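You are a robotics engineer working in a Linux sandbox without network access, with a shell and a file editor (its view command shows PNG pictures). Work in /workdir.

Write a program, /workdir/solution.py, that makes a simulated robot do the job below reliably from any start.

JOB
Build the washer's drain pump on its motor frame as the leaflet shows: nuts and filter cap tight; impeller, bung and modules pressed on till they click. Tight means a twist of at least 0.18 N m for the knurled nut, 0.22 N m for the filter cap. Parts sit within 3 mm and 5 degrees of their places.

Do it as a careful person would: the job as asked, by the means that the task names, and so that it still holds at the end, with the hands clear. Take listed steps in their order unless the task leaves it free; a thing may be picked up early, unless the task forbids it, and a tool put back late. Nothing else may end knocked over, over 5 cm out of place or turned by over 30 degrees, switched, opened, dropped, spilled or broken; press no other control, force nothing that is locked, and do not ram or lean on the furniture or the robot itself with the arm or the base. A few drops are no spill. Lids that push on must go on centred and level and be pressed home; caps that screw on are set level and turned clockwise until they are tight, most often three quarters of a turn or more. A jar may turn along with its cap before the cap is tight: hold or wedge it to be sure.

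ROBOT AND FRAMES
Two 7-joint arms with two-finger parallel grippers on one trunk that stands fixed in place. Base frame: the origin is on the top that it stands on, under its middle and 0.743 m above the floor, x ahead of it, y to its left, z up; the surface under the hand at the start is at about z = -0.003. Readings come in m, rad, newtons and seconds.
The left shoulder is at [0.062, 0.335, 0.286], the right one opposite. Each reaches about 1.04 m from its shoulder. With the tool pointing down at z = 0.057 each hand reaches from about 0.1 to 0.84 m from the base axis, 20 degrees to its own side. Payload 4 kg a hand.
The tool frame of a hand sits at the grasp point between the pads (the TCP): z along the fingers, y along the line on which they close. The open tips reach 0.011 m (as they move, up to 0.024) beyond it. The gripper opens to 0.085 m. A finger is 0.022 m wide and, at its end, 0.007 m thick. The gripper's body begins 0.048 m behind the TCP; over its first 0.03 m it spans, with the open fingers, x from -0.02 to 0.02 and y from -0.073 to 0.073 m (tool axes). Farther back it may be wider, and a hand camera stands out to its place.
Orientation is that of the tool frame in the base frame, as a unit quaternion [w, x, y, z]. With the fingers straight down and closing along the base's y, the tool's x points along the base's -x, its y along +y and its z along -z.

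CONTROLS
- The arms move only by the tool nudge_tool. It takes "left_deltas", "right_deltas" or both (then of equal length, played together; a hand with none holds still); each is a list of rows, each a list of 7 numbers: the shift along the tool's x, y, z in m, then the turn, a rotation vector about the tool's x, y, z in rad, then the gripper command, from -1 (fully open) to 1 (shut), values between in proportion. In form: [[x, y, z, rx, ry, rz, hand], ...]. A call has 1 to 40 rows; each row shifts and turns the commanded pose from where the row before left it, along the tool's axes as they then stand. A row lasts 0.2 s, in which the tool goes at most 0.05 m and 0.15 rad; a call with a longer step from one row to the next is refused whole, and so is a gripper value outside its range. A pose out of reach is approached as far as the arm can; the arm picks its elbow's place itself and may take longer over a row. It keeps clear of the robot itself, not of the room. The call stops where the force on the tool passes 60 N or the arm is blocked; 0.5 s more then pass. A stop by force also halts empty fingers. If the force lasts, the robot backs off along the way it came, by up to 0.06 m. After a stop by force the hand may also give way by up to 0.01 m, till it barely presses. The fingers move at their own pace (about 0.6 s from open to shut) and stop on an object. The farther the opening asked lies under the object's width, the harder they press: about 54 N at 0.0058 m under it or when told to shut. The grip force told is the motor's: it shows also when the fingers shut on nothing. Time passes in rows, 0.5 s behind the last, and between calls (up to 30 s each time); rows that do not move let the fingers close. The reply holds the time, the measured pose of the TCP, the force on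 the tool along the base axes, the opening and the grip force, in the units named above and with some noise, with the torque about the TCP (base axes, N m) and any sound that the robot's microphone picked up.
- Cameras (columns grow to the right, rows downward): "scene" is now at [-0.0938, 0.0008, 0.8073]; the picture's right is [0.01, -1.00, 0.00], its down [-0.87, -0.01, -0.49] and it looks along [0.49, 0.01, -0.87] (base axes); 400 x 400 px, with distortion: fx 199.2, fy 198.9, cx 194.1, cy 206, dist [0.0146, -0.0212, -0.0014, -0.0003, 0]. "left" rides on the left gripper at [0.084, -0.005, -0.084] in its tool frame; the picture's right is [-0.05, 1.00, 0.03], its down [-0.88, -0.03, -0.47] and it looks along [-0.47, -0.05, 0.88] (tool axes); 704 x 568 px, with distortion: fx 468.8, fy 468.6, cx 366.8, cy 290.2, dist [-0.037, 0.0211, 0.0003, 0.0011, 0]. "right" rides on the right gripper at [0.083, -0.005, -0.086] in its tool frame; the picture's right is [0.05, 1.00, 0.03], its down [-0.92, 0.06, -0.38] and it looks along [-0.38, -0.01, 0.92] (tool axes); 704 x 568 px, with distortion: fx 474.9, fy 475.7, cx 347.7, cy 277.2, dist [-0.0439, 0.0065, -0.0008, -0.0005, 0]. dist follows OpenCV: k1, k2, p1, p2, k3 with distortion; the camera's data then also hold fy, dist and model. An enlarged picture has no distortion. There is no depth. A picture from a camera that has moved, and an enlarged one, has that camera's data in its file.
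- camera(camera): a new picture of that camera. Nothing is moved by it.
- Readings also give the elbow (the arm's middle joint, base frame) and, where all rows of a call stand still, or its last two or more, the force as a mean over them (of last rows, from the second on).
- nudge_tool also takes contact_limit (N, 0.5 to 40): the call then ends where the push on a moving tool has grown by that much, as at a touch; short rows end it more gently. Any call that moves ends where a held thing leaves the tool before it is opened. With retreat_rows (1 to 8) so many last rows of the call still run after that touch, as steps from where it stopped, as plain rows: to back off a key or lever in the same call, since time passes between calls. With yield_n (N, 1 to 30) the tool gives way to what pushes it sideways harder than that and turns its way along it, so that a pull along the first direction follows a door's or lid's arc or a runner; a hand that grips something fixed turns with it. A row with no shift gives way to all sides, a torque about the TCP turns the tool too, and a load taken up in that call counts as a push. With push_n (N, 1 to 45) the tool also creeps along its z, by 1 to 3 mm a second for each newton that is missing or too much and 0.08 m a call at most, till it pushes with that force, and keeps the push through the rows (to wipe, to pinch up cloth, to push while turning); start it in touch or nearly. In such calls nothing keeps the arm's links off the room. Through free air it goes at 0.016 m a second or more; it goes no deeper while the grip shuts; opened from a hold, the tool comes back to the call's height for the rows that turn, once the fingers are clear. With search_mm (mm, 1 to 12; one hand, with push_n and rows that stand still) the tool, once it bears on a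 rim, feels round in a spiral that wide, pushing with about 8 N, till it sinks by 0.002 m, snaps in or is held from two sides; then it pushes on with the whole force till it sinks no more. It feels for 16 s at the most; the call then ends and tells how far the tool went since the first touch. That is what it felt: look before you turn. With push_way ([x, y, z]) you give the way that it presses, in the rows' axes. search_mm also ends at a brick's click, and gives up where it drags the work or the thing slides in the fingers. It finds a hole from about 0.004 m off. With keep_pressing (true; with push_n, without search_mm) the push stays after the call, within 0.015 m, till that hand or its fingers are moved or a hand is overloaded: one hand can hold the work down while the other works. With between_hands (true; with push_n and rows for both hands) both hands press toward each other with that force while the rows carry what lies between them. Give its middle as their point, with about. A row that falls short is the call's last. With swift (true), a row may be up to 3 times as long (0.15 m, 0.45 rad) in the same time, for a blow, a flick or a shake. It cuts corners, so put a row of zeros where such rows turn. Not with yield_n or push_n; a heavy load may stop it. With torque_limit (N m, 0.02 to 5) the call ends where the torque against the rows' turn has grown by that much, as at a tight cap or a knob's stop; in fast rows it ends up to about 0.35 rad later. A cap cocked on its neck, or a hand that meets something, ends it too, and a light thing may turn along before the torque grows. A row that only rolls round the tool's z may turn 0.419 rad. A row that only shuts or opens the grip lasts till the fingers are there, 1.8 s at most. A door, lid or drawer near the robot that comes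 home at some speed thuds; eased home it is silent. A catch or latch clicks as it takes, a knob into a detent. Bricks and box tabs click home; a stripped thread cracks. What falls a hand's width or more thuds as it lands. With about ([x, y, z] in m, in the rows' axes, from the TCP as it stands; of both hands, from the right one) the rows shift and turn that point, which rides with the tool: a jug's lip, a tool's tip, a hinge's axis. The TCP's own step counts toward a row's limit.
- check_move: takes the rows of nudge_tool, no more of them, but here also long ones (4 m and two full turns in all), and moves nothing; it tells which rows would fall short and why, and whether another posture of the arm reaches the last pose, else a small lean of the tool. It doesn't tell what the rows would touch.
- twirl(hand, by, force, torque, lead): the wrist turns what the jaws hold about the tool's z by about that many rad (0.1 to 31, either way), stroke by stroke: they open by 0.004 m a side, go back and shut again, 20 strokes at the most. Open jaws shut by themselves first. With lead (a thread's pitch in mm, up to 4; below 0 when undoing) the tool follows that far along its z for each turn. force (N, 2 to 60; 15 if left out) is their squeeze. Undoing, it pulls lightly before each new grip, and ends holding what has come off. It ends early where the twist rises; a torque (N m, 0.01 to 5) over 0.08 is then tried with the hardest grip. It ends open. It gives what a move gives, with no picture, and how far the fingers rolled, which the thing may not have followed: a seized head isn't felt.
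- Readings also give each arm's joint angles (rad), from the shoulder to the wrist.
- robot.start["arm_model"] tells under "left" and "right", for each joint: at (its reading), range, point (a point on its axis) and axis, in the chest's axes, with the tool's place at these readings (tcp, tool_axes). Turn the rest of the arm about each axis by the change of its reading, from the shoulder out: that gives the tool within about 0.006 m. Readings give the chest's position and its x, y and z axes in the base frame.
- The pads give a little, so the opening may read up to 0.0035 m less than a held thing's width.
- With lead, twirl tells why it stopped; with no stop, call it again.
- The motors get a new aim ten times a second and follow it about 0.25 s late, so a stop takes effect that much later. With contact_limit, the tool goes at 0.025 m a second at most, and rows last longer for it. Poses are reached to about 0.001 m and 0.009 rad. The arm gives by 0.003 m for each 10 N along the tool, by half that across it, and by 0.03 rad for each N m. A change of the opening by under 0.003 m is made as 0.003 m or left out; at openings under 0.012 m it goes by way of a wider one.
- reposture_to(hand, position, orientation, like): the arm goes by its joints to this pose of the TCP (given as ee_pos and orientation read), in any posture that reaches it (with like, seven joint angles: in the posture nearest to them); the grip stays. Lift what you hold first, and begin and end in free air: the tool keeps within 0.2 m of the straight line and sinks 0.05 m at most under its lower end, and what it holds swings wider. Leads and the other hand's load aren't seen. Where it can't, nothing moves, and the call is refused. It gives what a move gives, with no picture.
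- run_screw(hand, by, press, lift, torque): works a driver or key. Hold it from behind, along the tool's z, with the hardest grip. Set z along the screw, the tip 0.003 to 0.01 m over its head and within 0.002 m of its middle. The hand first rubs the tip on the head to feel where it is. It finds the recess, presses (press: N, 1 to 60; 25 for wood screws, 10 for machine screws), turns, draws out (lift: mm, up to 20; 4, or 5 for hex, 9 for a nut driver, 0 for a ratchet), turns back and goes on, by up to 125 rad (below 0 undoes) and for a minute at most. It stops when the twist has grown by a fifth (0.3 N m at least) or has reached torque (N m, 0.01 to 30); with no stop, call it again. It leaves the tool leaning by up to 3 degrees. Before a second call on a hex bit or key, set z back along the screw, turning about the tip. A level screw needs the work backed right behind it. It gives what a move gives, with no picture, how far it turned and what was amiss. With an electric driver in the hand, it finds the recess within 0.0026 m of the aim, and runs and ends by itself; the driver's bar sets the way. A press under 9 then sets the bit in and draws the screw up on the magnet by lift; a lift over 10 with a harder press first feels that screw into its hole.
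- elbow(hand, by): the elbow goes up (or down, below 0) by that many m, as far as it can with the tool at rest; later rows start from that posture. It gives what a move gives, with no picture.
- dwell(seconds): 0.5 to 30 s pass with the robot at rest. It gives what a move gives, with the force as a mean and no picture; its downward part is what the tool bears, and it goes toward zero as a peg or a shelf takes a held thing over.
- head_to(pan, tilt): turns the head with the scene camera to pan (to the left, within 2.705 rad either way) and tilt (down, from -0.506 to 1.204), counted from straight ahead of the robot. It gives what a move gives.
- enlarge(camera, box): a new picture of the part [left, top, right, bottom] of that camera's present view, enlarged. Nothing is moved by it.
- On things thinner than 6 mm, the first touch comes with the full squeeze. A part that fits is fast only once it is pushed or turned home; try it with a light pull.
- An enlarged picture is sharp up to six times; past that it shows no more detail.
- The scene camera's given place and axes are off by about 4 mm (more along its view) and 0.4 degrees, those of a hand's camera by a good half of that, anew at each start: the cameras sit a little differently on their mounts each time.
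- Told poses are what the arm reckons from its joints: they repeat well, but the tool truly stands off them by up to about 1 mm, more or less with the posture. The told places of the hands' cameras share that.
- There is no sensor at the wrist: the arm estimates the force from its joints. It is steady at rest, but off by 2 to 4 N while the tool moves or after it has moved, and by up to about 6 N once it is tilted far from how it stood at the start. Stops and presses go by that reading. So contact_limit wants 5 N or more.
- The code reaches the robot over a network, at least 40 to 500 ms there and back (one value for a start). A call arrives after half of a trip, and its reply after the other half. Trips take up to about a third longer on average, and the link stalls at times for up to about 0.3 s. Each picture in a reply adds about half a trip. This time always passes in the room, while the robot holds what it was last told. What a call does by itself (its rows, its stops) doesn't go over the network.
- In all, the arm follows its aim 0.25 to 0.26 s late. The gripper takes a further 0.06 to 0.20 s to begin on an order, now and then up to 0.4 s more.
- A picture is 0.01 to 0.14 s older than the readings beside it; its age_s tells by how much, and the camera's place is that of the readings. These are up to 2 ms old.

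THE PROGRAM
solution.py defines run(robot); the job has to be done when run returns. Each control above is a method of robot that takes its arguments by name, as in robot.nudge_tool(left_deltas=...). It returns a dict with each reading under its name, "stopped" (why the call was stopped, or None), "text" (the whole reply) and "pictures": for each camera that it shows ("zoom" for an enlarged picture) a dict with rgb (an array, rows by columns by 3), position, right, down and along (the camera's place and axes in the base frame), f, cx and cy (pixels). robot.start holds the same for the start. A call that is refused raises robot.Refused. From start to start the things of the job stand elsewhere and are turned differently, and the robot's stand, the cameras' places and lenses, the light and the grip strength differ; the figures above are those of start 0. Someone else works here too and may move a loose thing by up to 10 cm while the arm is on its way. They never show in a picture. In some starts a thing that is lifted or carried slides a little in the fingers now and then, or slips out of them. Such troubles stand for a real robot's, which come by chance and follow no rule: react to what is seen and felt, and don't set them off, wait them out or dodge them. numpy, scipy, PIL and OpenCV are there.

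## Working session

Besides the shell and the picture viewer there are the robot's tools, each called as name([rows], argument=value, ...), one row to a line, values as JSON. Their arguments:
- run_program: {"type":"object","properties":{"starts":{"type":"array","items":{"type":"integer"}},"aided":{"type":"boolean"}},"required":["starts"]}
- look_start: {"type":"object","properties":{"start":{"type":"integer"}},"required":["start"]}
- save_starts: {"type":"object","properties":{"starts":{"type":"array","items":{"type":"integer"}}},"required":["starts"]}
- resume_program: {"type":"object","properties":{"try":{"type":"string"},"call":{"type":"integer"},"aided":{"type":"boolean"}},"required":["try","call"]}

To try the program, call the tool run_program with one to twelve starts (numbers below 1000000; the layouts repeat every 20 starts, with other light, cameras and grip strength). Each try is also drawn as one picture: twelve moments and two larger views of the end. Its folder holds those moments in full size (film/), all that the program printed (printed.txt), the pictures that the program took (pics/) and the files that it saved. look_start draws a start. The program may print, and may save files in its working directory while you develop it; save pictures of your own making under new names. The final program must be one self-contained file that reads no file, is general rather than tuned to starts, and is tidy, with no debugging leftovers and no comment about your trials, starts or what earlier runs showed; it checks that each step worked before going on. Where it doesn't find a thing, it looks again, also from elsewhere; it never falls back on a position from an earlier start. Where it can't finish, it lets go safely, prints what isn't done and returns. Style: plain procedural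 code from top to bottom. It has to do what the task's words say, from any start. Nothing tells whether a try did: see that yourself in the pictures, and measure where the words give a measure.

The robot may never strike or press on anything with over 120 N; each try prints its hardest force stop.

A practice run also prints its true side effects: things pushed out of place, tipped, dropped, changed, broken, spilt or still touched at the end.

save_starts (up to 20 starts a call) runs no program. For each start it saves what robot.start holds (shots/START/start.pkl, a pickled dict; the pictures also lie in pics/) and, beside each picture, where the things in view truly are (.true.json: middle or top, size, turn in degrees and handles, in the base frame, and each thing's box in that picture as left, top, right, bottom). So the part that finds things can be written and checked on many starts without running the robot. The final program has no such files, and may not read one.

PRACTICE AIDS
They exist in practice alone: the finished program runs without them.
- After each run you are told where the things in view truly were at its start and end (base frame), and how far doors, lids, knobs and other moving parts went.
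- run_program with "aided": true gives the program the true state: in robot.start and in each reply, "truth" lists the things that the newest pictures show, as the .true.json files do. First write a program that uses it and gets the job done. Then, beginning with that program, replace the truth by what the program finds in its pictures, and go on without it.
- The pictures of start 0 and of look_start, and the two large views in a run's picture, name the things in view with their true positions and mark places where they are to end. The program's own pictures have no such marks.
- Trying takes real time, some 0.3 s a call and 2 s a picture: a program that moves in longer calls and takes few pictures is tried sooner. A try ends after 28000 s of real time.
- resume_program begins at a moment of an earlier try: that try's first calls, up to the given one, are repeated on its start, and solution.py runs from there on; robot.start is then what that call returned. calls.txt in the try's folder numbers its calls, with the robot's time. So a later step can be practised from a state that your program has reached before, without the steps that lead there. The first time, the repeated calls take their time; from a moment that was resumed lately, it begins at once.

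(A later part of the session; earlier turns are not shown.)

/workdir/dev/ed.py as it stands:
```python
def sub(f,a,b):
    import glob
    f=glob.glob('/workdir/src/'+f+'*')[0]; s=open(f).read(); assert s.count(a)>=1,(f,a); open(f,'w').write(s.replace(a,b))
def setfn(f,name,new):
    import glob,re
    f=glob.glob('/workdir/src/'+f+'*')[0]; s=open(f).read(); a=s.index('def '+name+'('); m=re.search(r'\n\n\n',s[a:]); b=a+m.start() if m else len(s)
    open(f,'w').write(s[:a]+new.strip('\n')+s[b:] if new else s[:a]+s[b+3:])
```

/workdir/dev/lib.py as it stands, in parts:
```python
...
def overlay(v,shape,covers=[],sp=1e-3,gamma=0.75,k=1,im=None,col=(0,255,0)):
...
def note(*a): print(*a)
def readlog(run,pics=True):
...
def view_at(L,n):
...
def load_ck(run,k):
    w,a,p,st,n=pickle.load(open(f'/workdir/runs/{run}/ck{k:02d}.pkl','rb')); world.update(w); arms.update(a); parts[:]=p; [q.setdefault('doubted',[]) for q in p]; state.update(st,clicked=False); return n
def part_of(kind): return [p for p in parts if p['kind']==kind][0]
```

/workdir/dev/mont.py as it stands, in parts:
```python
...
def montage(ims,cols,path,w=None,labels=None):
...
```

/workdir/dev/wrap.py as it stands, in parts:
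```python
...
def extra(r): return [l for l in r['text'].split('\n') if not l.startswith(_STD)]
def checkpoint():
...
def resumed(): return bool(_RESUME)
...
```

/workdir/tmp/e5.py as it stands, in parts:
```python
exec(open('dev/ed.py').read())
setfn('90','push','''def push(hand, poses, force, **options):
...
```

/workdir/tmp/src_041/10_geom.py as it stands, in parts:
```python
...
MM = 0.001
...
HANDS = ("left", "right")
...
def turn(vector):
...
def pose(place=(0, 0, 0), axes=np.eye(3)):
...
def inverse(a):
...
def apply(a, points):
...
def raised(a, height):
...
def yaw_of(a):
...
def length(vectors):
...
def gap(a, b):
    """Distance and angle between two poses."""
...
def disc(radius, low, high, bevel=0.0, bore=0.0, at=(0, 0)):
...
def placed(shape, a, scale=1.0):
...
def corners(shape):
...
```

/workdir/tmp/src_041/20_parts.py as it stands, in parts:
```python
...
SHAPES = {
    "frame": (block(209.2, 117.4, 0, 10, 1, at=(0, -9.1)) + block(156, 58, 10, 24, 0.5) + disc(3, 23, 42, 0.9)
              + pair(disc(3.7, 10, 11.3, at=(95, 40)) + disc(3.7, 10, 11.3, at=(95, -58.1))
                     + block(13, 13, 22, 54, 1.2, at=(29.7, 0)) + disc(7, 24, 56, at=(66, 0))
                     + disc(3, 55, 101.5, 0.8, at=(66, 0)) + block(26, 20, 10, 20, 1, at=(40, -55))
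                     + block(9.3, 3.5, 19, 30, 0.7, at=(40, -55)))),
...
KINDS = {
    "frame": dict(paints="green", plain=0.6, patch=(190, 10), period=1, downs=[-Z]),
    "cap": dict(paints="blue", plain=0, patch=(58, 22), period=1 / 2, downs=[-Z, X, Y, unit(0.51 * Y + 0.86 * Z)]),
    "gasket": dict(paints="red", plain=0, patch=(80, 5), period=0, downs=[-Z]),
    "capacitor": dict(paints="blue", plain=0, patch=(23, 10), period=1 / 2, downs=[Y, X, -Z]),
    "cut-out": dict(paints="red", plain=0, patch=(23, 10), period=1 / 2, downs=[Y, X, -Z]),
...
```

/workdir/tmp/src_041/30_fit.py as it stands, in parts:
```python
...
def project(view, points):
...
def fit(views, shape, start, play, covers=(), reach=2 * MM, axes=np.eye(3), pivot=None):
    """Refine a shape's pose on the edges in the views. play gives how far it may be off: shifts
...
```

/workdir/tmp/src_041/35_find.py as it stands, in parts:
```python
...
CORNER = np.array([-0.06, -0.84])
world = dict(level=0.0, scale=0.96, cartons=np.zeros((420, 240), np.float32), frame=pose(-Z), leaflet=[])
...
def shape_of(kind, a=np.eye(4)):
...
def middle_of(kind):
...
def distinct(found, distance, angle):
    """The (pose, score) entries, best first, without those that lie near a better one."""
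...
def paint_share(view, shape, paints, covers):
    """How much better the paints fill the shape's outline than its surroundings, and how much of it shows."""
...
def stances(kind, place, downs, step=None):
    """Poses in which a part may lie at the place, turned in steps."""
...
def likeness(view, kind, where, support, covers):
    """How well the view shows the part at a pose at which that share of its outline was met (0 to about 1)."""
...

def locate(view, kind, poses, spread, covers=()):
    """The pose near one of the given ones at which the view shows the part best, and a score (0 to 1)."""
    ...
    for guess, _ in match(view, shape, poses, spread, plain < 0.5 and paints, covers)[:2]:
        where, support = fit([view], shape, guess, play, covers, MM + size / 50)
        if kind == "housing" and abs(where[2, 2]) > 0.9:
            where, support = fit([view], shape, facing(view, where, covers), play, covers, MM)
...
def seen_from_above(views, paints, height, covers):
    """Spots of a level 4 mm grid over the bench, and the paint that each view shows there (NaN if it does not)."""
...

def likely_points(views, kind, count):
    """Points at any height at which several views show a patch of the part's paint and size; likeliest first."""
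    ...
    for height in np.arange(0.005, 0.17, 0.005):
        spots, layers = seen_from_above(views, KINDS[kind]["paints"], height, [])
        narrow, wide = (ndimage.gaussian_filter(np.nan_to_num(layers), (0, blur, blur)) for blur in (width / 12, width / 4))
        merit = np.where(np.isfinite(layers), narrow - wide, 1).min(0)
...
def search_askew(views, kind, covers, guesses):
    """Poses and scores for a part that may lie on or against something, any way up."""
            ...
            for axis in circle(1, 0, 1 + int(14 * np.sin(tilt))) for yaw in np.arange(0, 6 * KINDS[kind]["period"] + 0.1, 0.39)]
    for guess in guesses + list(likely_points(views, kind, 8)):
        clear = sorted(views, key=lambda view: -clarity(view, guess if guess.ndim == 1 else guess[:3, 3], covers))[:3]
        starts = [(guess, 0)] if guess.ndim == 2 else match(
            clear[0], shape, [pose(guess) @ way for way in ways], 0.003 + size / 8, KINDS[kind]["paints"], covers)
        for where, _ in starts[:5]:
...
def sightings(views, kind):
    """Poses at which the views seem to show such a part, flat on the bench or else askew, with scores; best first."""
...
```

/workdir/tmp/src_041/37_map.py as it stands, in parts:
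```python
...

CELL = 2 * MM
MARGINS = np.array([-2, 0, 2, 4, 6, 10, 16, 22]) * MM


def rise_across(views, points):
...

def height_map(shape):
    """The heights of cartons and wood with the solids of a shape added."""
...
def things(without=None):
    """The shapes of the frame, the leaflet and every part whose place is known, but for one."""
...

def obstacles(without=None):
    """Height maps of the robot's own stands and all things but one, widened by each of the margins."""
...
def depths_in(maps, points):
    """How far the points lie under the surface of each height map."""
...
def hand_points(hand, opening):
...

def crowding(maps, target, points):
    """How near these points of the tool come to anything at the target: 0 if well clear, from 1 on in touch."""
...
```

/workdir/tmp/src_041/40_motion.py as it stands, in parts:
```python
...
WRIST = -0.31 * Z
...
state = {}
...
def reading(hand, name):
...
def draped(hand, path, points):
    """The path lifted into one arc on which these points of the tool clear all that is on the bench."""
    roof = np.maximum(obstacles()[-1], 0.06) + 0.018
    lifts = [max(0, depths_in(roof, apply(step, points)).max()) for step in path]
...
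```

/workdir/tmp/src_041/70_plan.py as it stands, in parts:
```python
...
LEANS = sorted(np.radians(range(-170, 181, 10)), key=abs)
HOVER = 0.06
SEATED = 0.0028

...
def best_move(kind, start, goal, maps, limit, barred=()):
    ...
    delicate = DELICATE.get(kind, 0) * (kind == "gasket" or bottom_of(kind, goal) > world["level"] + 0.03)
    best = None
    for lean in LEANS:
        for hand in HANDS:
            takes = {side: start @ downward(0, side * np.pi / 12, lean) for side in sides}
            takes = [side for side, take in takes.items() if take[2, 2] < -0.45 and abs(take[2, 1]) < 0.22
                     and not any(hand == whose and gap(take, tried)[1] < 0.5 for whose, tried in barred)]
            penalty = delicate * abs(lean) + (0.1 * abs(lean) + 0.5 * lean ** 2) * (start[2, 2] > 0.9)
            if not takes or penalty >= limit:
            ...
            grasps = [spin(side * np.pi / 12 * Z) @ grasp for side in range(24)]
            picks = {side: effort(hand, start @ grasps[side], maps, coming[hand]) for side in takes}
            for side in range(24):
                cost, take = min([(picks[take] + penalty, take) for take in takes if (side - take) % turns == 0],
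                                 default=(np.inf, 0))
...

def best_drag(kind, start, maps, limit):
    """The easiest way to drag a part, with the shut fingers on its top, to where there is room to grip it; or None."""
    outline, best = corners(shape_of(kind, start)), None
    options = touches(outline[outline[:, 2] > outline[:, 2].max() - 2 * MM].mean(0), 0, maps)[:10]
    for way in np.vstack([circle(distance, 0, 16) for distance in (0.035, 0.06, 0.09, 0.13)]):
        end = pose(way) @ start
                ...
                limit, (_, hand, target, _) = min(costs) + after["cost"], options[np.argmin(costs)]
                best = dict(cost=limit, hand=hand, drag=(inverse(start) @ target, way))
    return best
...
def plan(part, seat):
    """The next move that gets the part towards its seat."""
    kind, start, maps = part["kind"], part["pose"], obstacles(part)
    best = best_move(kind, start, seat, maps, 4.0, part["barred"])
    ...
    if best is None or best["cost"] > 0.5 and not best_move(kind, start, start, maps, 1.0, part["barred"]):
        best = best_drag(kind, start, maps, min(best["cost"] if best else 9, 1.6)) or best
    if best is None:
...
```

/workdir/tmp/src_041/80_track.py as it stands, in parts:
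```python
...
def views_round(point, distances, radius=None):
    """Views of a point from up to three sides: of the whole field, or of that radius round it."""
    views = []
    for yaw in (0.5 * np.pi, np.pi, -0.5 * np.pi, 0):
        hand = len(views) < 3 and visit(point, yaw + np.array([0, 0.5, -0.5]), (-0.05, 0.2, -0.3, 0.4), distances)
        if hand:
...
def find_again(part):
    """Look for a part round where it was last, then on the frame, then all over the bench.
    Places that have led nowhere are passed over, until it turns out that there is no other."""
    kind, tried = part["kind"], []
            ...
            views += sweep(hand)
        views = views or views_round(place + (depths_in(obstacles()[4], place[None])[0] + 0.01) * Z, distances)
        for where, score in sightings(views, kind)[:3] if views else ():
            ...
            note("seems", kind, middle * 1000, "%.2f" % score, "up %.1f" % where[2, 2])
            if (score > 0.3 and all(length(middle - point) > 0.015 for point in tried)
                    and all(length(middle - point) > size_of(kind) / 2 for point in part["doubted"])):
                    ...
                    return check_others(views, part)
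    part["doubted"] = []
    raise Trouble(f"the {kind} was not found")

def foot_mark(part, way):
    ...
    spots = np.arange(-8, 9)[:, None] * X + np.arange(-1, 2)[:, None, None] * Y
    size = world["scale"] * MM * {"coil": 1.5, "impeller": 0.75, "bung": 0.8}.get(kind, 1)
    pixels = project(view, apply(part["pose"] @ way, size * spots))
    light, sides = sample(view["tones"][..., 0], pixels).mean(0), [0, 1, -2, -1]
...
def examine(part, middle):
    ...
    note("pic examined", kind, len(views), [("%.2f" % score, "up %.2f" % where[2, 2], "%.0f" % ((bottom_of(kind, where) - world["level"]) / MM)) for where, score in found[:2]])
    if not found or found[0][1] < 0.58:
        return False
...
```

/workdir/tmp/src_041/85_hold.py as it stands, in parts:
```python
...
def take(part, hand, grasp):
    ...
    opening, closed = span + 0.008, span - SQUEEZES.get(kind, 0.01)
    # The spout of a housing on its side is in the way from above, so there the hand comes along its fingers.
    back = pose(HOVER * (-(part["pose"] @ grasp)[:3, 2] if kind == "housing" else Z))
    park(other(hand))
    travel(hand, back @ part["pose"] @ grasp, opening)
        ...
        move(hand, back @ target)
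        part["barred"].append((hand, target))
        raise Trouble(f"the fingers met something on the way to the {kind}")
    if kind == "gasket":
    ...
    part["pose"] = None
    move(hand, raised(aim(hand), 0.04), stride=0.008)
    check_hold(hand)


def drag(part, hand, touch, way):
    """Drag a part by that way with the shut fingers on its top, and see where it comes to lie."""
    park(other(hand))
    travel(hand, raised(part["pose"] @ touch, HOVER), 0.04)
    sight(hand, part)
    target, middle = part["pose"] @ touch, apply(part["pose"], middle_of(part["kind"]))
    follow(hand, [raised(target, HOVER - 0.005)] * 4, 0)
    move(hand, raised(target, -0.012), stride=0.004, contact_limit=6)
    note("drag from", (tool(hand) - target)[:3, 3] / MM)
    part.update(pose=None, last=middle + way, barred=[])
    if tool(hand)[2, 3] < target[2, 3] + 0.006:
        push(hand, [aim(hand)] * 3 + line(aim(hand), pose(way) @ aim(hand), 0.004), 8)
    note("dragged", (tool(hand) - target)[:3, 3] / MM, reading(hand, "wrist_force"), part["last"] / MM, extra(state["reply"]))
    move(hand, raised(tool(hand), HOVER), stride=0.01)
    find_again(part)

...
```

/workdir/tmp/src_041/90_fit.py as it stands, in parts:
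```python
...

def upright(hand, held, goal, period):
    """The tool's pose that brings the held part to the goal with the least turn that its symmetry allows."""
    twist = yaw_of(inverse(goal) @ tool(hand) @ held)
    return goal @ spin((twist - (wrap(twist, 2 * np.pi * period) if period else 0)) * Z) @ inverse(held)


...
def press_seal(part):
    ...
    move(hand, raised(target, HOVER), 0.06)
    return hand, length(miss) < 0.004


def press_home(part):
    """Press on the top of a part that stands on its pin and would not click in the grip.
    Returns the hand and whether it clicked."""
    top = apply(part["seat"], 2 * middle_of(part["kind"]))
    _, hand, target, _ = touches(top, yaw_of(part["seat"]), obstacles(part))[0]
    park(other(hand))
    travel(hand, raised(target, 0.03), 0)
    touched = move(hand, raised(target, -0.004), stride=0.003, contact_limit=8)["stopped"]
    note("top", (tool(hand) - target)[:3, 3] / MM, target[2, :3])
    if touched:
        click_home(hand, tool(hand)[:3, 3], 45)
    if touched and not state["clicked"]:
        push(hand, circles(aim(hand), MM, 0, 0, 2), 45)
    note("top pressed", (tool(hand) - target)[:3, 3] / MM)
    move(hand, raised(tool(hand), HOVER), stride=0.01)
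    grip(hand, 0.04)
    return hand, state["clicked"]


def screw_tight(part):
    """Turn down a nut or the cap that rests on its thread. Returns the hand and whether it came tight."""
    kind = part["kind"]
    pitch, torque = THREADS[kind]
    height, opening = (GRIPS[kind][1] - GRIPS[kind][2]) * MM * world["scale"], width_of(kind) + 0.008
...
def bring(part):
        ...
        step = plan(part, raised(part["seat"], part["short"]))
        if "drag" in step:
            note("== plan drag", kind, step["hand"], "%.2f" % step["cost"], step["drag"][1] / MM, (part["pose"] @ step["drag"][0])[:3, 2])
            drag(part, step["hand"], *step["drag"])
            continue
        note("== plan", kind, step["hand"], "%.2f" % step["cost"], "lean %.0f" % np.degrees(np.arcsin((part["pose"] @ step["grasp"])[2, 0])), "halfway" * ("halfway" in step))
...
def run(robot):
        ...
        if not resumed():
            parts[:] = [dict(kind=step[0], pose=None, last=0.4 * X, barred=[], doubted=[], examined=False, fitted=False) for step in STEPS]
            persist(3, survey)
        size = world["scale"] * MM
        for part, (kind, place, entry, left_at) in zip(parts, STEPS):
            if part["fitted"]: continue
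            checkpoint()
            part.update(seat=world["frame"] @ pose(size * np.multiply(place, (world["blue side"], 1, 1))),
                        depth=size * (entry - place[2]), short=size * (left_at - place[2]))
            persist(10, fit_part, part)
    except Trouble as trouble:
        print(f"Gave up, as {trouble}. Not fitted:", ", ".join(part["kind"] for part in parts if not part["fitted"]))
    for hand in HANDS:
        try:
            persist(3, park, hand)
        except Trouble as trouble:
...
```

```bash
cd /workdir && python - <<'E'
exec(open('dev/ed.py').read())
setfn('37','height_map','''
def footprint(body):
    return cv2.convexHull(np.int32((body["points"][:, :2] - CORNER) / CELL + 0.5))


def height_map(shape):
    """The heights of cartons and wood with the solids of a shape added."""
    heights = cv2.resize(world["cartons"], None, fx=2, fy=2, interpolation=cv2.INTER_NEAREST)
    for body in shape:
        cells = cv2.findNonZero(cv2.fillConvexPoly(np.zeros(heights.shape, np.uint8), footprint(body), 1))
        if cells is not None:
            (columns, rows), roof = cells[:, 0].T, body["planes"][body["planes"][:, 2] > 0.1]
            tops = (-((CORNER + CELL * cells[:, 0]) @ roof[:, :2].T + roof[:, 3]) / roof[:, 2]).min(1)
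            heights[rows, columns] = np.maximum(heights[rows, columns], tops - world["level"])
    return heights
''')
setfn('37','obstacles','''
def widened(heights):
    """A height map with all that stands up in it widened by each of the margins."""
    return np.array([cv2.morphologyEx(heights, cv2.MORPH_DILATE if cells > 0 else cv2.MORPH_ERODE,
                                      cv2.getStructuringElement(cv2.MORPH_ELLIPSE, (2 * abs(cells) + 1,) * 2))
                     for cells in np.int32(np.round(MARGINS / CELL))])


def obstacles(shape):
    """Maps of the shape, the cartons and the robot's stands: their tops, and the floors and ceilings under overhangs."""
    stands = [disc(75, 0, 330, at=place[:2] / MM)[0] for place in (shoulder("left"), shoulder("right"), -0.03 * X)]
    bodies = [(body["points"][:, 2].min() - world["level"], body) for body in shape + placed(stands, np.eye(4), MM)]
    tops, floors = (height_map([body for bottom, body in bodies if bottom < limit]) for limit in (1, ALOFT))
    ceilings = np.ones_like(tops)
    for bottom, body in sorted(bodies, key=lambda entry: -entry[0]):
        if bottom >= ALOFT:
            cv2.fillConvexPoly(ceilings, footprint(body), bottom)
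    return dict(tops=widened(tops), floors=widened(floors), ceilings=-widened(-ceilings))
''')
sub('37','CELL = 2 * MM\n','CELL = 2 * MM\nALOFT = 0.045\nHOVER = 0.06\n')
sub('70','HOVER = 0.06\n','')
setfn('37','crowding','''
def crowding(maps, target, points, under=False):
    """How near these points of the tool come to anything at the target: 0 if well clear, from 1 on in touch.
    The room beneath overhangs counts as free only if they may go under."""
    wanted, spots = np.interp(-points[:, 2], [0, 0.09], [0.007, 0.026]), apply(target, points)
    depths = depths_in(maps["tops"], spots)
    if under:
        depths = np.maximum(depths_in(maps["floors"], spots), np.minimum(depths, -depths_in(maps["ceilings"], spots)))
    near = depths + np.minimum(MARGINS[:, None], wanted - 0.007) > 0
    return (near * np.clip(1 - MARGINS[:, None] / wanted, 0, 1) ** 2).max() + max(depths[0].max(), 0) / 0.01


def way_out(maps, target, points):
    """How crowded the better way from the target is, and that way: straight up, or back along the fingers."""
    up = crowding(maps, target, points)
    back = np.inf if up < 0.5 else 0.2 + max(crowding(maps, target @ pose(-share * HOVER * Z), points, share < 1)
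                                             for share in (0, 0.5, 1))
    return (up, Z) if up <= back else (back, -target[:3, 2])
''')
sub('40','obstacles()[-1]','obstacles(things())["tops"][-1]')
for f in ('70','85'):
    import re,glob
    p=glob.glob(f'src/{f}*')[0]; s=open(p).read(); s=re.sub(r'maps\[(-?\d)\]',r'maps["tops"][\1]',s); open(p,'w').write(s)
sub('70','obstacles(part)','obstacles(things(part))'); sub('90','obstacles(part)','obstacles(things(part))')
sub('80','obstacles()[4]','obstacles(things())["tops"][4]'); sub('80','obstacles()','obstacles(things())'); sub('85','obstacles()','obstacles(things())')
setfn('70','effort','''
def effort(hand, target, maps, points, taking=False):
    """How awkward it is for the hand to work at the target; from 1 on it cannot."""
    if target[2, 2] > -0.45:
        return np.inf
    cost = way_out(maps, target, points)[0] if taking else crowding(maps, target, points)
    joints = posture(hand, target) if cost < 2 else None
    if joints is None or posture(hand, raised(target, HOVER), 0.02) is None:
        return np.inf
    stretch = length(apply(target, WRIST) - shoulder(hand))
    blind = not in_sight(hand, target, apply(target, 0.02 * Z), maps)
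    return (cost + 0.1 * (1 + target[2, 2]) + 0.002 * joints[6] ** 2 + 0.1 * blind
            + np.interp(stretch, [0.24, 0.33, 0.64, 0.71], [0.15, 0, 0, 0.05]))


def is_barred(barred, hand, target):
    """Whether the hand has failed before at about this pose."""
    return any(hand == whose and np.less(gap(target, tried), (0.02, 0.5)).all() for whose, tried in barred)
''')
sub('70','''    best = None
    for lean in LEANS:
        for hand in HANDS:
            takes = {side: start @ downward(0, side * np.pi / 12, lean) for side in sides}
            takes = [side for side, take in takes.items() if take[2, 2] < -0.45 and abs(take[2, 1]) < 0.22
                     and not any(hand == whose and gap(take, tried)[1] < 0.5 for whose, tried in barred)]
''','''    slants = [abs((start @ downward(0, side * np.pi / 12))[2, 1]) for side in sides]
    sides, best = [side for side, slant in zip(sides, slants) if slant < min(slants) + 0.22], None
    for lean in LEANS:
        for hand in HANDS:
            takes = [side for side in sides if (start @ downward(0, side * np.pi / 12, lean))[2, 2] < -0.45]
''')
sub('70','''            picks = {side: effort(hand, start @ grasps[side], maps, coming[hand]) for side in takes}
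            for side in range(24):
                cost, take = min([(picks[take] + penalty, take) for take in takes if (side - take) % turns == 0],''',
'''            picks = {side: effort(hand, start @ grasps[side], maps, coming[hand], True) for side in takes
                     if not is_barred(barred, hand, start @ grasps[side])}
            for side in range(24):
                cost, take = min([(picks[take] + penalty, take) for take in picks if (side - take) % turns == 0],''')
sub('70','def best_drag(kind, start, maps, limit):','def best_drag(part, maps, limit):')
sub('70','''    outline, best = corners(shape_of(kind, start)), None
    options = touches(outline[outline[:, 2] > outline[:, 2].max() - 2 * MM].mean(0), 0, maps)[:10]
''','''    kind, start, best = part["kind"], part["pose"], None
    outline = corners(shape_of(kind, start))
    options = touches(outline[outline[:, 2] > outline[:, 2].max() - 2 * MM].mean(0), 0, maps)
    options = [option for option in options if not is_barred(part["barred"], *option[1:3])][:10]
''')
sub('70','best = dict(cost=limit, hand=hand, drag=(inverse(start) @ target, way))','best = dict(cost=limit, hand=hand, grasp=inverse(start) @ target, drag=way)')
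sub('70','best_drag(kind, start, maps, min','best_drag(part, maps, min')
sub('85','''    back = pose(HOVER * (-(part["pose"] @ grasp)[:3, 2] if kind == "housing" else Z))
''','''    back = pose(HOVER * (-(part["pose"] @ grasp)[:3, 2] if kind == "housing" else way))
''')
sub('85','''    # The spout of a housing''','''    _, way = way_out(obstacles(things(part)), part["pose"] @ grasp, hand_points(hand, opening))
    # The spout of a housing''')
sub('85','''        part["barred"].append((hand, target))
''','')
sub('85','''    move(hand, raised(aim(hand), 0.04), stride=0.008)
    check_hold''','''    move(hand, pose(min(0.04 / way[2], HOVER) * way) @ aim(hand), stride=0.008)
    check_hold''')
setfn('85','drag','''
def drag(part, hand, touch, way):
    """Drag a part by that way with the shut fingers on its top, and see where it comes to lie."""
    target, middle = part["pose"] @ touch, apply(part["pose"], middle_of(part["kind"]))
    park(other(hand))
    travel(hand, raised(target, HOVER), 0)
    move(hand, raised(target, -0.012), stride=0.004, contact_limit=6)
    note("drag from", (tool(hand) - target)[:3, 3] / MM)
    part.update(pose=None, last=middle + way)
    if tool(hand)[2, 3] < target[2, 3] + 0.006:
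        push(hand, [aim(hand)] * 3 + line(aim(hand), pose(way) @ aim(hand), 0.004), 8)
    note("dragged", (tool(hand) - target)[:3, 3] / MM, reading(hand, "wrist_force"), part["last"] / MM, extra(state["reply"]))
    move(hand, raised(tool(hand), HOVER), stride=0.01)
    find_again(part)
''')
sub('90','''        if "drag" in step:
            note("== plan drag", kind, step["hand"], "%.2f" % step["cost"], step["drag"][1] / MM, (part["pose"] @ step["drag"][0])[:3, 2])
            drag(part, step["hand"], *step["drag"])
''','''        part["barred"].append((step["hand"], part["pose"] @ step["grasp"]))
        if "drag" in step:
            note("== plan drag", kind, step["hand"], "%.2f" % step["cost"], step["drag"] / MM, (part["pose"] @ step["grasp"])[:3, 2])
            drag(part, step["hand"], step["grasp"], step["drag"])
''')
E
cat > dev/t53.py <<'E'
exec(open('dev/lib.py').read())
R='041_start84'; load_ck(R,15); p=part_of('cut-out'); p['pose']=pickle.load(open('tmp/p84.pkl','rb'))
seat=world['frame']@pose(world['scale']*MM*np.array([-40*world['blue side'],-55,20]))
t=time.time(); m=obstacles(things(p)); print(time.time()-t)
s=plan(p,seat); T=p['pose']@s['grasp']; print(s['cost'],s['hand'],list(s),inverse(world['frame'])@T,way_out(m,T,hand_points(s['hand'],0.029)),time.time()-t)
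R='041_start74'; load_ck(R,16); p=part_of('bung')
seat=world['frame']@pose(world['scale']*MM*np.array([0,-45,92.5])); t=time.time(); m=obstacles(things(p))
s=plan(p,seat); T=p['pose']@s['grasp']; print(s['cost'],s['hand'],list(s),inverse(world['frame'])@T,way_out(m,T,hand_points(s['hand'],0.024)),time.time()-t)
E
python dev/t53.py
```

```text
0.1129465103149414
0.2573008531380973 right ['cost', 'hand', 'grasp', 'goal', 'halfway'] [[-0.214 -0.976 -0.024 -0.031]
 [-0.736  0.145  0.662 -0.055]
 [-0.643  0.16  -0.749  0.045]
 [ 0.     0.     0.     1.   ]] (np.float64(0.22040816326530616), array([-0.661,  0.046,  0.749])) 3.6498215198516846
0.7297537707182769 right ['cost', 'hand', 'grasp', 'drag'] [[-0.726 -0.563 -0.396  0.004]
 [-0.494  0.827 -0.27   0.074]
 [ 0.479 -0.    -0.878  0.043]
 [ 0.     0.     0.     1.   ]] (np.float64(0.29488466386013623), array([ 0.24 , -0.415,  0.878])) 6.209223508834839
```

```bash
cd /workdir && cat > dev/t54.py <<'E'
exec(open('dev/lib.py').read())
np.set_printoptions(precision=0)
seen=set()
for d in sorted(glob.glob('runs/04[1]*')+glob.glob('runs/03[78]*'))[::-1]:
    n=int(d.split('start')[1])%20
    if n in seen: continue
    seen.add(n); load_ck(d[5:],0); size=world['scale']*MM; out=[]; t=time.time()
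    for p,st in zip(parts,STEPS): p['seat']=world['frame']@pose(size*np.multiply(st[1],(world['blue side'],1,1)))
    starts=[p['pose'] for p in parts]; now=[obstacles(things(p)) for p in parts]
    for p,m0 in zip(parts,now):
        if p['pose'] is not None:
            m=obstacles(things(p)); b=best_move(p['kind'],p['pose'],p['pose'],m,4)
            if not b or b['cost']>0.2:
                a=best_move(p['kind'],p['pose'],p['pose'],m0,4)
                out.append('%s%s later %.2f now %.2f'%(p['kind'],apply(inverse(world['frame']),p['pose'][:3,3])[:2]/MM,b['cost'] if b else 9,a['cost'] if a else 9))
        p['pose']=p['seat']
    print(n,out,round(time.time()-t))
E
python dev/t54.py
```

```text
6 ['plate[-388. -174.] later 0.47 now 0.47', 'capacitor[392.  21.] later 0.60 now 0.60'] 8
5 ['coil[ 419. -214.] later 1.51 now 1.51', 'bung[-13.  72.] later 1.20 now 0.03'] 7
4 ['gasket[-206. -308.] later 1.40 now 1.40'] 7
3 ['plate[ -49. -170.] later 0.23 now 0.23', 'gasket[-367. -108.] later 1.38 now 1.38', 'capacitor[-68.  66.] later 1.21 now 1.52'] 8
2 [] 6
1 ['gasket[-353. -222.] later 1.11 now 1.11'] 6
0 ['seal[436. -55.] later 0.21 now 0.21'] 7
19 ['plate[-171. -161.] later 0.40 now 0.40', 'impeller[-418. -173.] later 1.46 now 1.46', 'bung[-106.  -56.] later 0.26 now 0.26'] 11
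18 ['nut[-17.  92.] later 0.31 now 0.02'] 6
15 [] 6
14 ['gasket[-374. -201.] later 1.39 now 1.39', 'bung[ 2. 73.] later 1.18 now 0.02'] 7
13 [] 6
16 [] 6
11 ['plate[ -82. -199.] later 0.24 now 0.24', 'gasket[-336. -201.] later 2.28 now 2.28'] 7
10 ['buffer[-260. -231.] later 1.14 now 3.05', 'capacitor[203. -97.] later 1.59 now 1.59'] 8
8 ['capacitor[61. 76.] later 1.87 now 1.06'] 6
7 ['plate[-380.  -87.] later 0.40 now 0.40', 'gasket[-291. -312.] later 0.77 now 0.77', 'capacitor[-103.   64.] later 0.23 now 0.03', 'cut-out[71. 83.] later 1.24 now 0.04'] 8
17 ['gasket[-414. -268.] later 0.50 now 0.50', 'capacitor[-58.  62.] later 3.01 now 1.84'] 7
12 ['cut-out[223. 155.] later 9.00 now 9.00'] 6
9 ['coil[ 395. -193.] later 0.62 now 0.62', 'impeller[ 24. -85.] later 0.95 now 0.95', 'cut-out[115.  -1.] later 9.00 now 2.88'] 7
```

```bash
cd /workdir && python - <<'E'
exec(open('dev/ed.py').read())
setfn('90','bring','''
def shift(part, step):
    """Make a planned move, and bar it from being planned again in case it fails. Returns whether it ends on the pins."""
    hand, turned = step["hand"], part["pose"][2, 2] < 0.9
    part["barred"].append((hand, part["pose"] @ step["grasp"]))
    if "drag" in step:
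        note("== plan drag", part["kind"], hand, "%.2f" % step["cost"], step["drag"] / MM, (part["pose"] @ step["grasp"])[:3, 2])
        drag(part, hand, step["grasp"], step["drag"])
        return False
    note("== plan", part["kind"], hand, "%.2f" % step["cost"], "lean %.0f" % np.degrees(np.arcsin((part["pose"] @ step["grasp"])[2, 0])), "halfway" * ("halfway" in step))
    take(part, hand, step["grasp"])
    part["barred"] = []
    if "halfway" in step:
        set_down(hand, step["goal"])
        part["examined"] &= not turned
        return False
    insert(hand, step["goal"], part["depth"] - part["short"])
    return True


def clear_away(part, pump):
    """Move a part to a free spot while there is room, if this much of the pump would make it hard to get at."""
    if part["pose"] is None:
        find_again(part)
    kind, start, maps = part["kind"], part["pose"], obstacles(things(part))
    now = best_move(kind, start, start, maps, 3.0)
    if now and not best_move(kind, start, start, obstacles(things(part) + pump), now["cost"] + 0.4):
        rests = stances(kind, free_spots(maps)[0], [-start[2, :3]], np.pi / 2)
        shift(part, dict(plan(part, min(rests, key=lambda rest: gap(rest, start)[1])), halfway=True))


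def bring(part):
    """Take a part from wherever it lies and put it on its pins. Returns the hand that did."""
    for _ in range(5):
        if not (part["examined"] or examine(part, apply(part["pose"], middle_of(part["kind"])))):
            find_again(part)
        step = plan(part, raised(part["seat"], part["short"]))
        if shift(part, step):
            return step["hand"]
    raise Trouble(f"no grasp takes the {part['kind']} to its seat")
''')
sub('90','''        for part, (kind, place, entry, left_at) in zip(parts, STEPS):
            if part["fitted"]: continue
            checkpoint()
            part.update(seat=world["frame"] @ pose(size * np.multiply(place, (world["blue side"], 1, 1))),
                        depth=size * (entry - place[2]), short=size * (left_at - place[2]))
''','''        for part, (kind, place, entry, left_at) in zip(parts, STEPS):
            part.update(seat=world["frame"] @ pose(size * np.multiply(place, (world["blue side"], 1, 1))),
                        depth=size * (entry - place[2]), short=size * (left_at - place[2]))
            if resumed(): continue
            with suppress(Trouble):
                persist(2, clear_away, part, pump)
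            pump += shape_of(kind, part["seat"])
        for part in parts:
            if part["fitted"]: continue
            checkpoint()
''')
sub('90','''        size = world["scale"] * MM
        for part, (kind''','''        size, pump = world["scale"] * MM, []
        for part, (kind''')
sub('90','''force):
            break


def upright''','''force):
            break
    if not state["clicked"]:
        # A late click would go unheard while a picture is taken.
        call("dwell", seconds=1)


def upright''')
setfn('90','press_home','''
def press_home(part):
    """Press on the top of a part that stands on its pin and has not been heard to click in the grip.
    Returns the hand and whether it clicked or else stays right down at its seat under the hardest push."""
    top = apply(part["seat"], 2 * middle_of(part["kind"]))
    options = touches(top, yaw_of(part["seat"]), obstacles(things(part)))
    _, hand, target, _ = min(options, key=lambda option: option[0] + 0.3 * is_barred(part["barred"], *option[1:3]))
    part["barred"].append((hand, target))
    park(other(hand))
    travel(hand, raised(target, 0.03), 0)
    move(hand, raised(target, -0.006), stride=0.003, contact_limit=8)
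    touched = tool(hand)[2, 3] > target[2, 3] - 0.003
    note("top", (tool(hand) - target)[:3, 3] / MM, target[2, :3])
    if touched:
        click_home(hand, tool(hand)[:3, 3], 45)
    if touched and not state["clicked"]:
        push(hand, circles(aim(hand), MM, 0, 0, 2), 45)
    note("top pressed", (tool(hand) - target)[:3, 3] / MM)
    down = touched and tool(hand)[2, 3] < target[2, 3] + MM
    move(hand, raised(tool(hand), HOVER), stride=0.01)
    grip(hand, 0.04)
    return hand, state["clicked"] or down and len(part["barred"]) > 1
''')
sub('90','''    return hand, length(miss) < 0.004
''','''    return hand, (np.abs(miss @ target[:3, :3]) < [0.009, 0.004, 0.004]).all()
''')
sub('35','''def locate(view, kind, poses, spread, covers=()):''','''def lying_rotor(view, guess, play, covers):
    """Pose and score of the rotor on its side. The gleam on its shaft would mislead a fit, so only the body is fitted."""
    body, shaft = shape_of("rotor")[:1], shape_of("rotor")[1:]
    where, support = fit([view], body, guess, play, covers, 2.5 * MM)
    ways = [where, where @ pose(corners(body)[:, 2].max() * Z, turn(np.pi * Y))]
    shares = [paint_share(view, placed(shaft, way), "detail", covers)[0] for way in ways]
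    return ways[np.argmax(shares)], likeness(view, "rotor", where, support, covers) * np.clip(0.4 + 2 * max(shares), 0, 1)


def locate(view, kind, poses, spread, covers=()):''')
sub('35','''        where, support = fit([view], shape, guess, play, covers, MM + size / 50)
''','''        if kind == "rotor" and guess[2, 2] < 0.9:
            found.append(lying_rotor(view, guess, play, covers))
            continue
        where, support = fit([view], shape, guess, play, covers, MM + size / 50)
''')
E
sed -i 's/print(s,paint_share.*locate/print(paint_share(x,shape_of("rotor",w)[1:],"detail",things()),paint_share(x,shape_of("rotor",w@pose(0.028*Z,turn(np.pi*Y)))[1:],"detail",things()),locate/' dev/t52.py; python dev/t52.py
```

```text
0.6502930310623796
(np.float64(0.5906857327500229), np.float64(0.9965156794425087)) (np.float64(0.03601549356687697), np.float64(0.9965034965034965)) 0.6805282165334334
(np.float64(0.7288433108822667), np.float64(0.9964285714285714)) (np.float64(0.020053302065500545), np.float64(0.9963636363636363)) 0.6200578455913256
(np.float64(0.4678482355172164), np.float64(0.9965156794425087)) (np.float64(0.022276053488973296), np.float64(0.9965397923875432)) 0.48365544822289874
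0.6692677267781071
(np.float64(0.6002460309746181), np.float64(0.9964912280701754)) (np.float64(0.0442104136763551), np.float64(0.9964912280701754)) 0.6949874090411443
(np.float64(0.7295884665439137), np.float64(0.9963636363636363)) (np.float64(0.025269881151438897), np.float64(0.9962962962962963)) 0.6435480445150698
(np.float64(0.4801612092116783), np.float64(0.9965277777777778)) (np.float64(0.019323403623048283), np.float64(0.9965397923875432)) 0.4532416517751928
```

View /workdir/tmp/a.png

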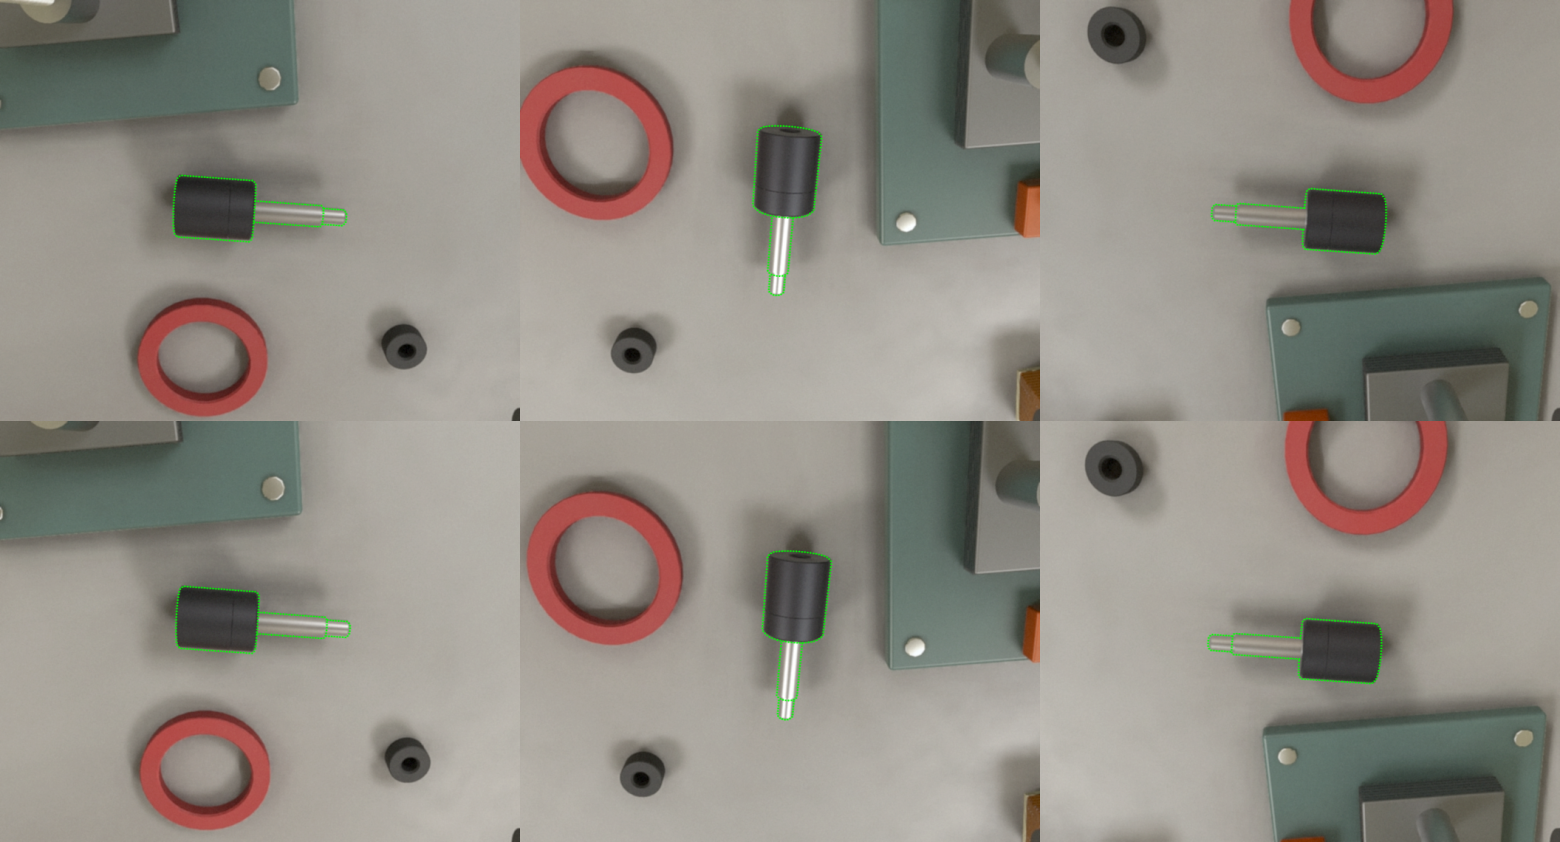

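```bash
cd /workdir && cat > dev/t55.py <<'E'
exec(open('dev/lib.py').read())
np.set_printoptions(precision=2)
for R,k in (('041_start73',(117,125)),('041_start75',(113,123))):
    L=readlog(R); load_ck(R,0); p=part_of('rotor'); p['pose']=None
    v=[view_at(L,i) for i in range(k[0],k[1]+1) if L[i][0]=='enlarge'][-3:]
    w,s=sightings(v,'rotor')[0]; print(s,world['scale'])
    for r in (11.2,11.5,11.8,12.1):
        print(r,np.array([np.mean([fit([x],placed(disc(r,0,l,1),np.eye(4),world['scale']*MM),w,[5*MM,5*MM,.05*MM,.002,.002,.15],things())[1] for x in v]) for l in (28,28.5,29,29.5,30,30.5)]))
E
python dev/t55.py
```

```text
0.6502930310623796 0.9596433943817156
11.2 [0.85 0.82 0.89 0.79 0.75 0.75]
11.5 [0.57 0.58 0.59 0.48 0.48 0.47]
11.8 [0.5  0.56 0.54 0.43 0.41 0.39]
12.1 [0.53 0.57 0.55 0.44 0.4  0.37]
0.6152300801213642 0.9808716964024818
11.2 [0.69 0.69 0.78 0.75 0.64 0.61]
11.5 [0.54 0.51 0.59 0.5  0.44 0.39]
11.8 [0.51 0.54 0.53 0.45 0.36 0.39]
12.1 [0.54 0.53 0.52 0.45 0.43 0.43]
```

```bash
cd /workdir && sed -i 's/(11.2,11.5,11.8,12.1)/(10.7,10.85,11,11.15)/' dev/t55.py && python dev/t55.py; python - <<'E'
import json,glob
for s in (0,1):
    for f in glob.glob(f'shots/{s}/pics/*.true.json')[:3]:
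        d=json.load(open(f)); d=d if isinstance(d,list) else d.get('things',d)
        if s==0: print([(t['name'][:12],t.get('size')) for t in d] if 'scene' in f else '')
E
```

```text
0.6502930310623796 0.9596433943817156
10.7 [0.55 0.52 0.55 0.51 0.47 0.45]
10.85 [0.57 0.55 0.62 0.55 0.5  0.49]
11 [0.79 0.77 0.84 0.78 0.72 0.7 ]
11.15 [0.85 0.81 0.89 0.8  0.75 0.75]
0.6152300801213642 0.9808716964024818
10.7 [0.59 0.6  0.65 0.69 0.64 0.55]
10.85 [0.61 0.6  0.66 0.68 0.65 0.58]
11 [0.66 0.66 0.75 0.74 0.67 0.59]
11.15 [0.71 0.7  0.77 0.78 0.67 0.63]
[('magnet rotor', [0.023, 0.023, 0.063]), ('copper coil', [0.027, 0.027, 0.028]), ('copper coil', [0.027, 0.027, 0.028]), ('bearing plat', [0.156, 0.057, 0.021]), ('shaft seal', [0.022, 0.022, 0.011]), ('housing gask', None), ('pump housing', [0.154, 0.106, 0.061]), ('rubber buffe', [0.018, 0.018, 0.009]), ('lint filter', [0.037, 0.037, 0.044]), ('impeller', [0.031, 0.031, 0.014]), ('knurled nut', [0.026, 0.026, 0.015]), ('knurled nut', [0.026, 0.026, 0.015]), ('filter cap', [0.058, 0.058, 0.041]), ('drain bung', [0.016, 0.016, 0.018]), ('cut-out modu', [0.022, 0.015, 0.026]), ('capacitor mo', [0.022, 0.015, 0.026])]
```

```bash
cd /workdir && cat > dev/t56.py <<'E'
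exec(open('dev/lib.py').read())
np.set_printoptions(precision=2)
for d in sorted(glob.glob('runs/041*'))[:8]:
    R=d[5:]; n=int([l for l in open(d+'/notes.txt') if 'sight rotor' in l][0].split()[0][1:])
    f=open(d+'/log.pkl','rb'); L=[pickle.load(f) for _ in range(n+1)]; load_ck(R,0); p=part_of('rotor'); v=view_at(L,n); out=[]
    for r in (11,11.15,11.3,11.5):
        SHAPES['rotor']=disc(r,0,29,1)+disc(4,28,55,0.5)+disc(3,54,64,0.9); out.append(locate(v,'rotor',[p['pose']],0.008,things(p))[1])
    print(R,np.array(out))
E
python dev/t56.py
```

```text
041_start73 [0.78 0.84 0.88 0.88]
041_start74 [0.73 0.78 0.83 0.88]
041_start75 [0.69 0.75 0.82 0.91]
041_start78 [0.72 0.85 0.86 0.89]
041_start79 [0.66 0.86 0.92 0.93]
041_start80 [0.67 0.83 0.85 0.94]
041_start81 [0.61 0.73 0.77 0.87]
041_start82 [0.69 0.84 0.88 0.89]
```

```bash
cd /workdir && python - <<'E'
exec(open('dev/ed.py').read())
sub('35','''so only the body is fitted."""
    body, shaft = shape_of("rotor")[:1], shape_of("rotor")[1:]''','''so only the body is fitted,
    which looks a little slim as its flanks mirror the bench."""
    body, shaft = placed(disc(11.15, 0, 29, 1), np.eye(4), world["scale"] * MM), shape_of("rotor")[1:]''')
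sub('35','0.003 + size / 8, KINDS','0.008 + size / 8, KINDS')
E
cat > dev/t57.py <<'E'
exec(open('dev/lib.py').read())
np.set_printoptions(precision=0)
R='041_start84'; load_ck(R,15); p=part_of('cut-out'); p['pose']=None
V=pickle.load(open('tmp/v84.pkl','rb')); T=pickle.load(open('tmp/p84.pkl','rb')); ims=[]
for k,v in list(V.items())[:4]:
    t=time.time(); f=distinct(search_askew(v,'cut-out',things(),[]),0.015,9); print(k,len(v),[(apply(w,middle_of('cut-out'))/MM,'%.2f'%s) for w,s in f[:2]],round(time.time()-t),['%.2f'%locate(x,'cut-out',[T],MM,things())[1] for x in v])
    if len(ims)<6:
      for x in v:
        c=np.int32(project(x,T[:3,3])); ims.append(overlay(x,shape_of('cut-out',T),things(),k=2)[max(0,2*c[1]-200):2*c[1]+200,max(0,2*c[0]-250):2*c[0]+250])
montage(ims,3,'tmp/a.png',500)
E
python dev/t57.py
```

```text
(676, 686) 3 [(array([426., 133.,  13.]), '0.15'), (array([620., 118.,  78.]), '0.12')] 30 ['0.62', '0.40', '0.94']
(687, 695) 3 [(array([434., 133.,  14.]), '0.29'), (array([427., 133.,  13.]), '0.11')] 28 ['0.50', '0.20', '0.75']
(732, 740) 3 [(array([437., 122.,  19.]), '0.49'), (array([437., 121.,  17.]), '0.45')] 35 ['0.60', '0.43', '0.95']
(741, 749) 3 [(array([433., 133.,  12.]), '0.20'), (array([596.,  72.,  33.]), '0.04')] 34 ['0.47', '0.15', '0.74']
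```

View /workdir/tmp/a.png

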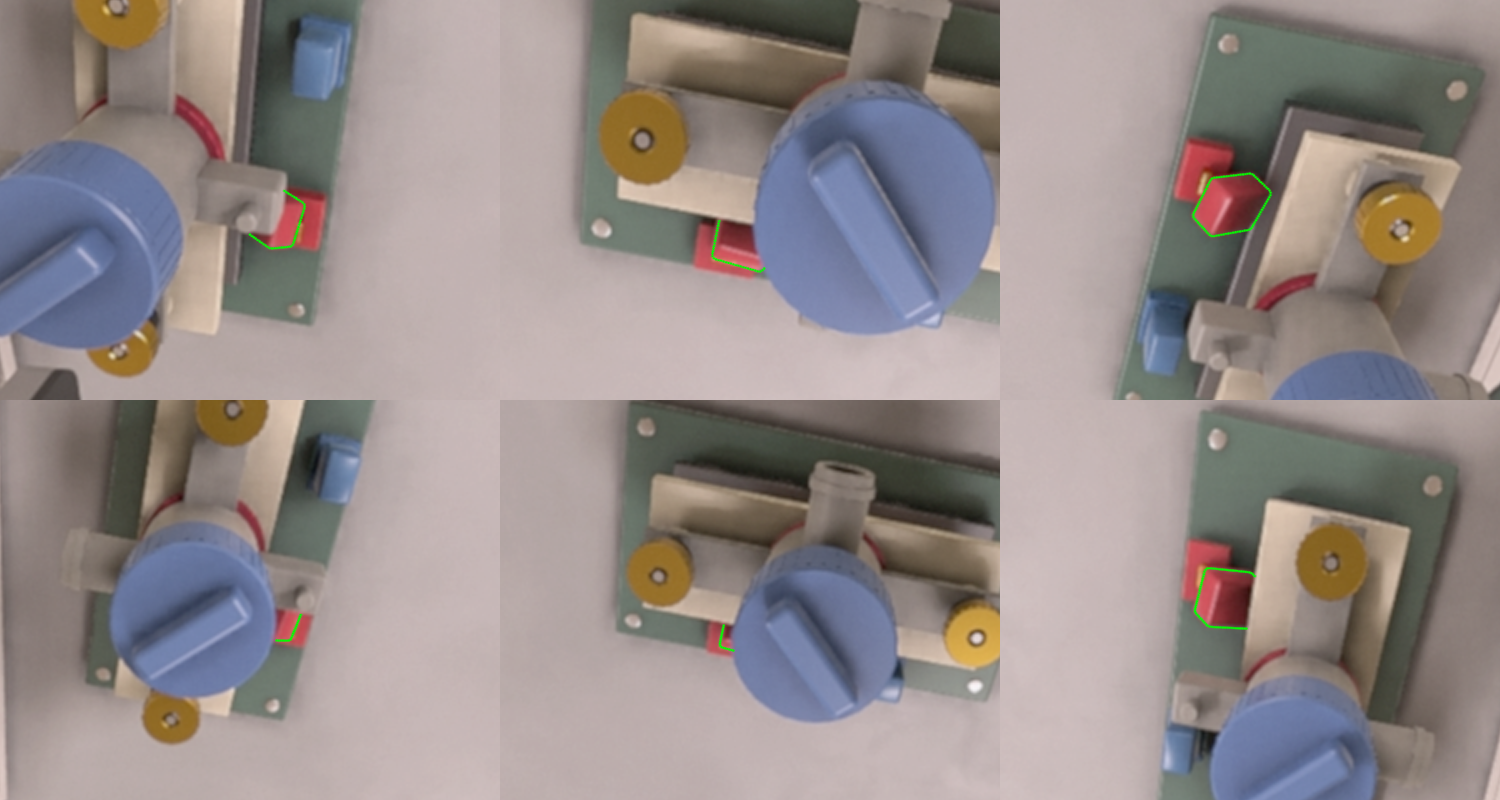

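```bash
cd /workdir && python - <<'E'
exec(open('dev/ed.py').read())
sub('35','def likely_points(views, kind, count):','def likely_points(views, kind, covers, count):')
sub('35','''        spots, layers = seen_from_above(views, KINDS[kind]["paints"], height, [])
''','''        higher = [dict(points=np.maximum(body["points"], [-9, -9, world["level"] + height])) for body in covers
                  if body["points"][:, 2].max() > world["level"] + height - 0.004]
        spots, layers = seen_from_above(views, KINDS[kind]["paints"], height, higher)
''')
sub('35','likely_points(views, kind, 8)','likely_points(views, kind, covers, 8)')
sub('80','''    """Views of a point from up to three sides: of the whole field, or of that radius round it."""
    views = []
''','''    """Views of a point from three sides, or four near the frame: of the whole field, or of that radius round it."""
    views, count = [], 3 + (length(point - world["frame"][:3, 3]) < 0.17)
''')
sub('80','len(views) < 3 and visit','len(views) < count and visit')
sub('80','''            if (score > 0.3 and all(''','''            if (score > part["least"] - 0.3 and all(''')
sub('80','''    part["doubted"] = []
    raise''','''    part.update(doubted=[], least=0.45)
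    raise''')
sub('80','''until it turns out that there is no other."""''','''until it turns out that there is no other;
    from then on fainter sightings count too."""''')
sub('80','found[0][1] < 0.58:','found[0][1] < part["least"]:')
sub('90','doubted=[], examined=False','doubted=[], least=0.58, examined=False')
E
sed -i "s/\[q.setdefault('doubted',\[\]) for q in p\]/[(q.setdefault('doubted',[]),q.setdefault('least',0.58)) for q in p]/" dev/lib.py dev/wrap.py
sed -i 's/,round(time.time()-t),.*$/,round(time.time()-t),likely_points(v,"cut-out",things(),3).ravel()\/MM)/' dev/t57.py; python dev/t57.py
```

```text
(676, 686) 3 [(array([435., 130.,  36.]), '0.80'), (array([435., 129.,  33.]), '0.78')] 7 [433. 133.  34. 457. 125.  89. 549. 117. 104.]
(687, 695) 3 [(array([437., 128.,  39.]), '0.79'), (array([436., 128.,  36.]), '0.69')] 7 [425. 133.  34. 441. 133.  59. 441. 137.  59.]
(732, 740) 3 [(array([434., 129.,  35.]), '0.82'), (array([435., 128.,  32.]), '0.72')] 7 [433. 133.  34. 457. 125.  89. 549. 117. 104.]
(741, 749) 3 [(array([437., 129.,  49.]), '0.76'), (array([436., 128.,  35.]), '0.72')] 12 [425. 129.  39. 433. 121.  59. 449. 133.  79.]
```

```bash
cd /workdir && ./mk 99 041_start84/ck15.pkl; echo "_LOST=(0.42,0.10)" >> solution.py
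```

```text
(no output)
```

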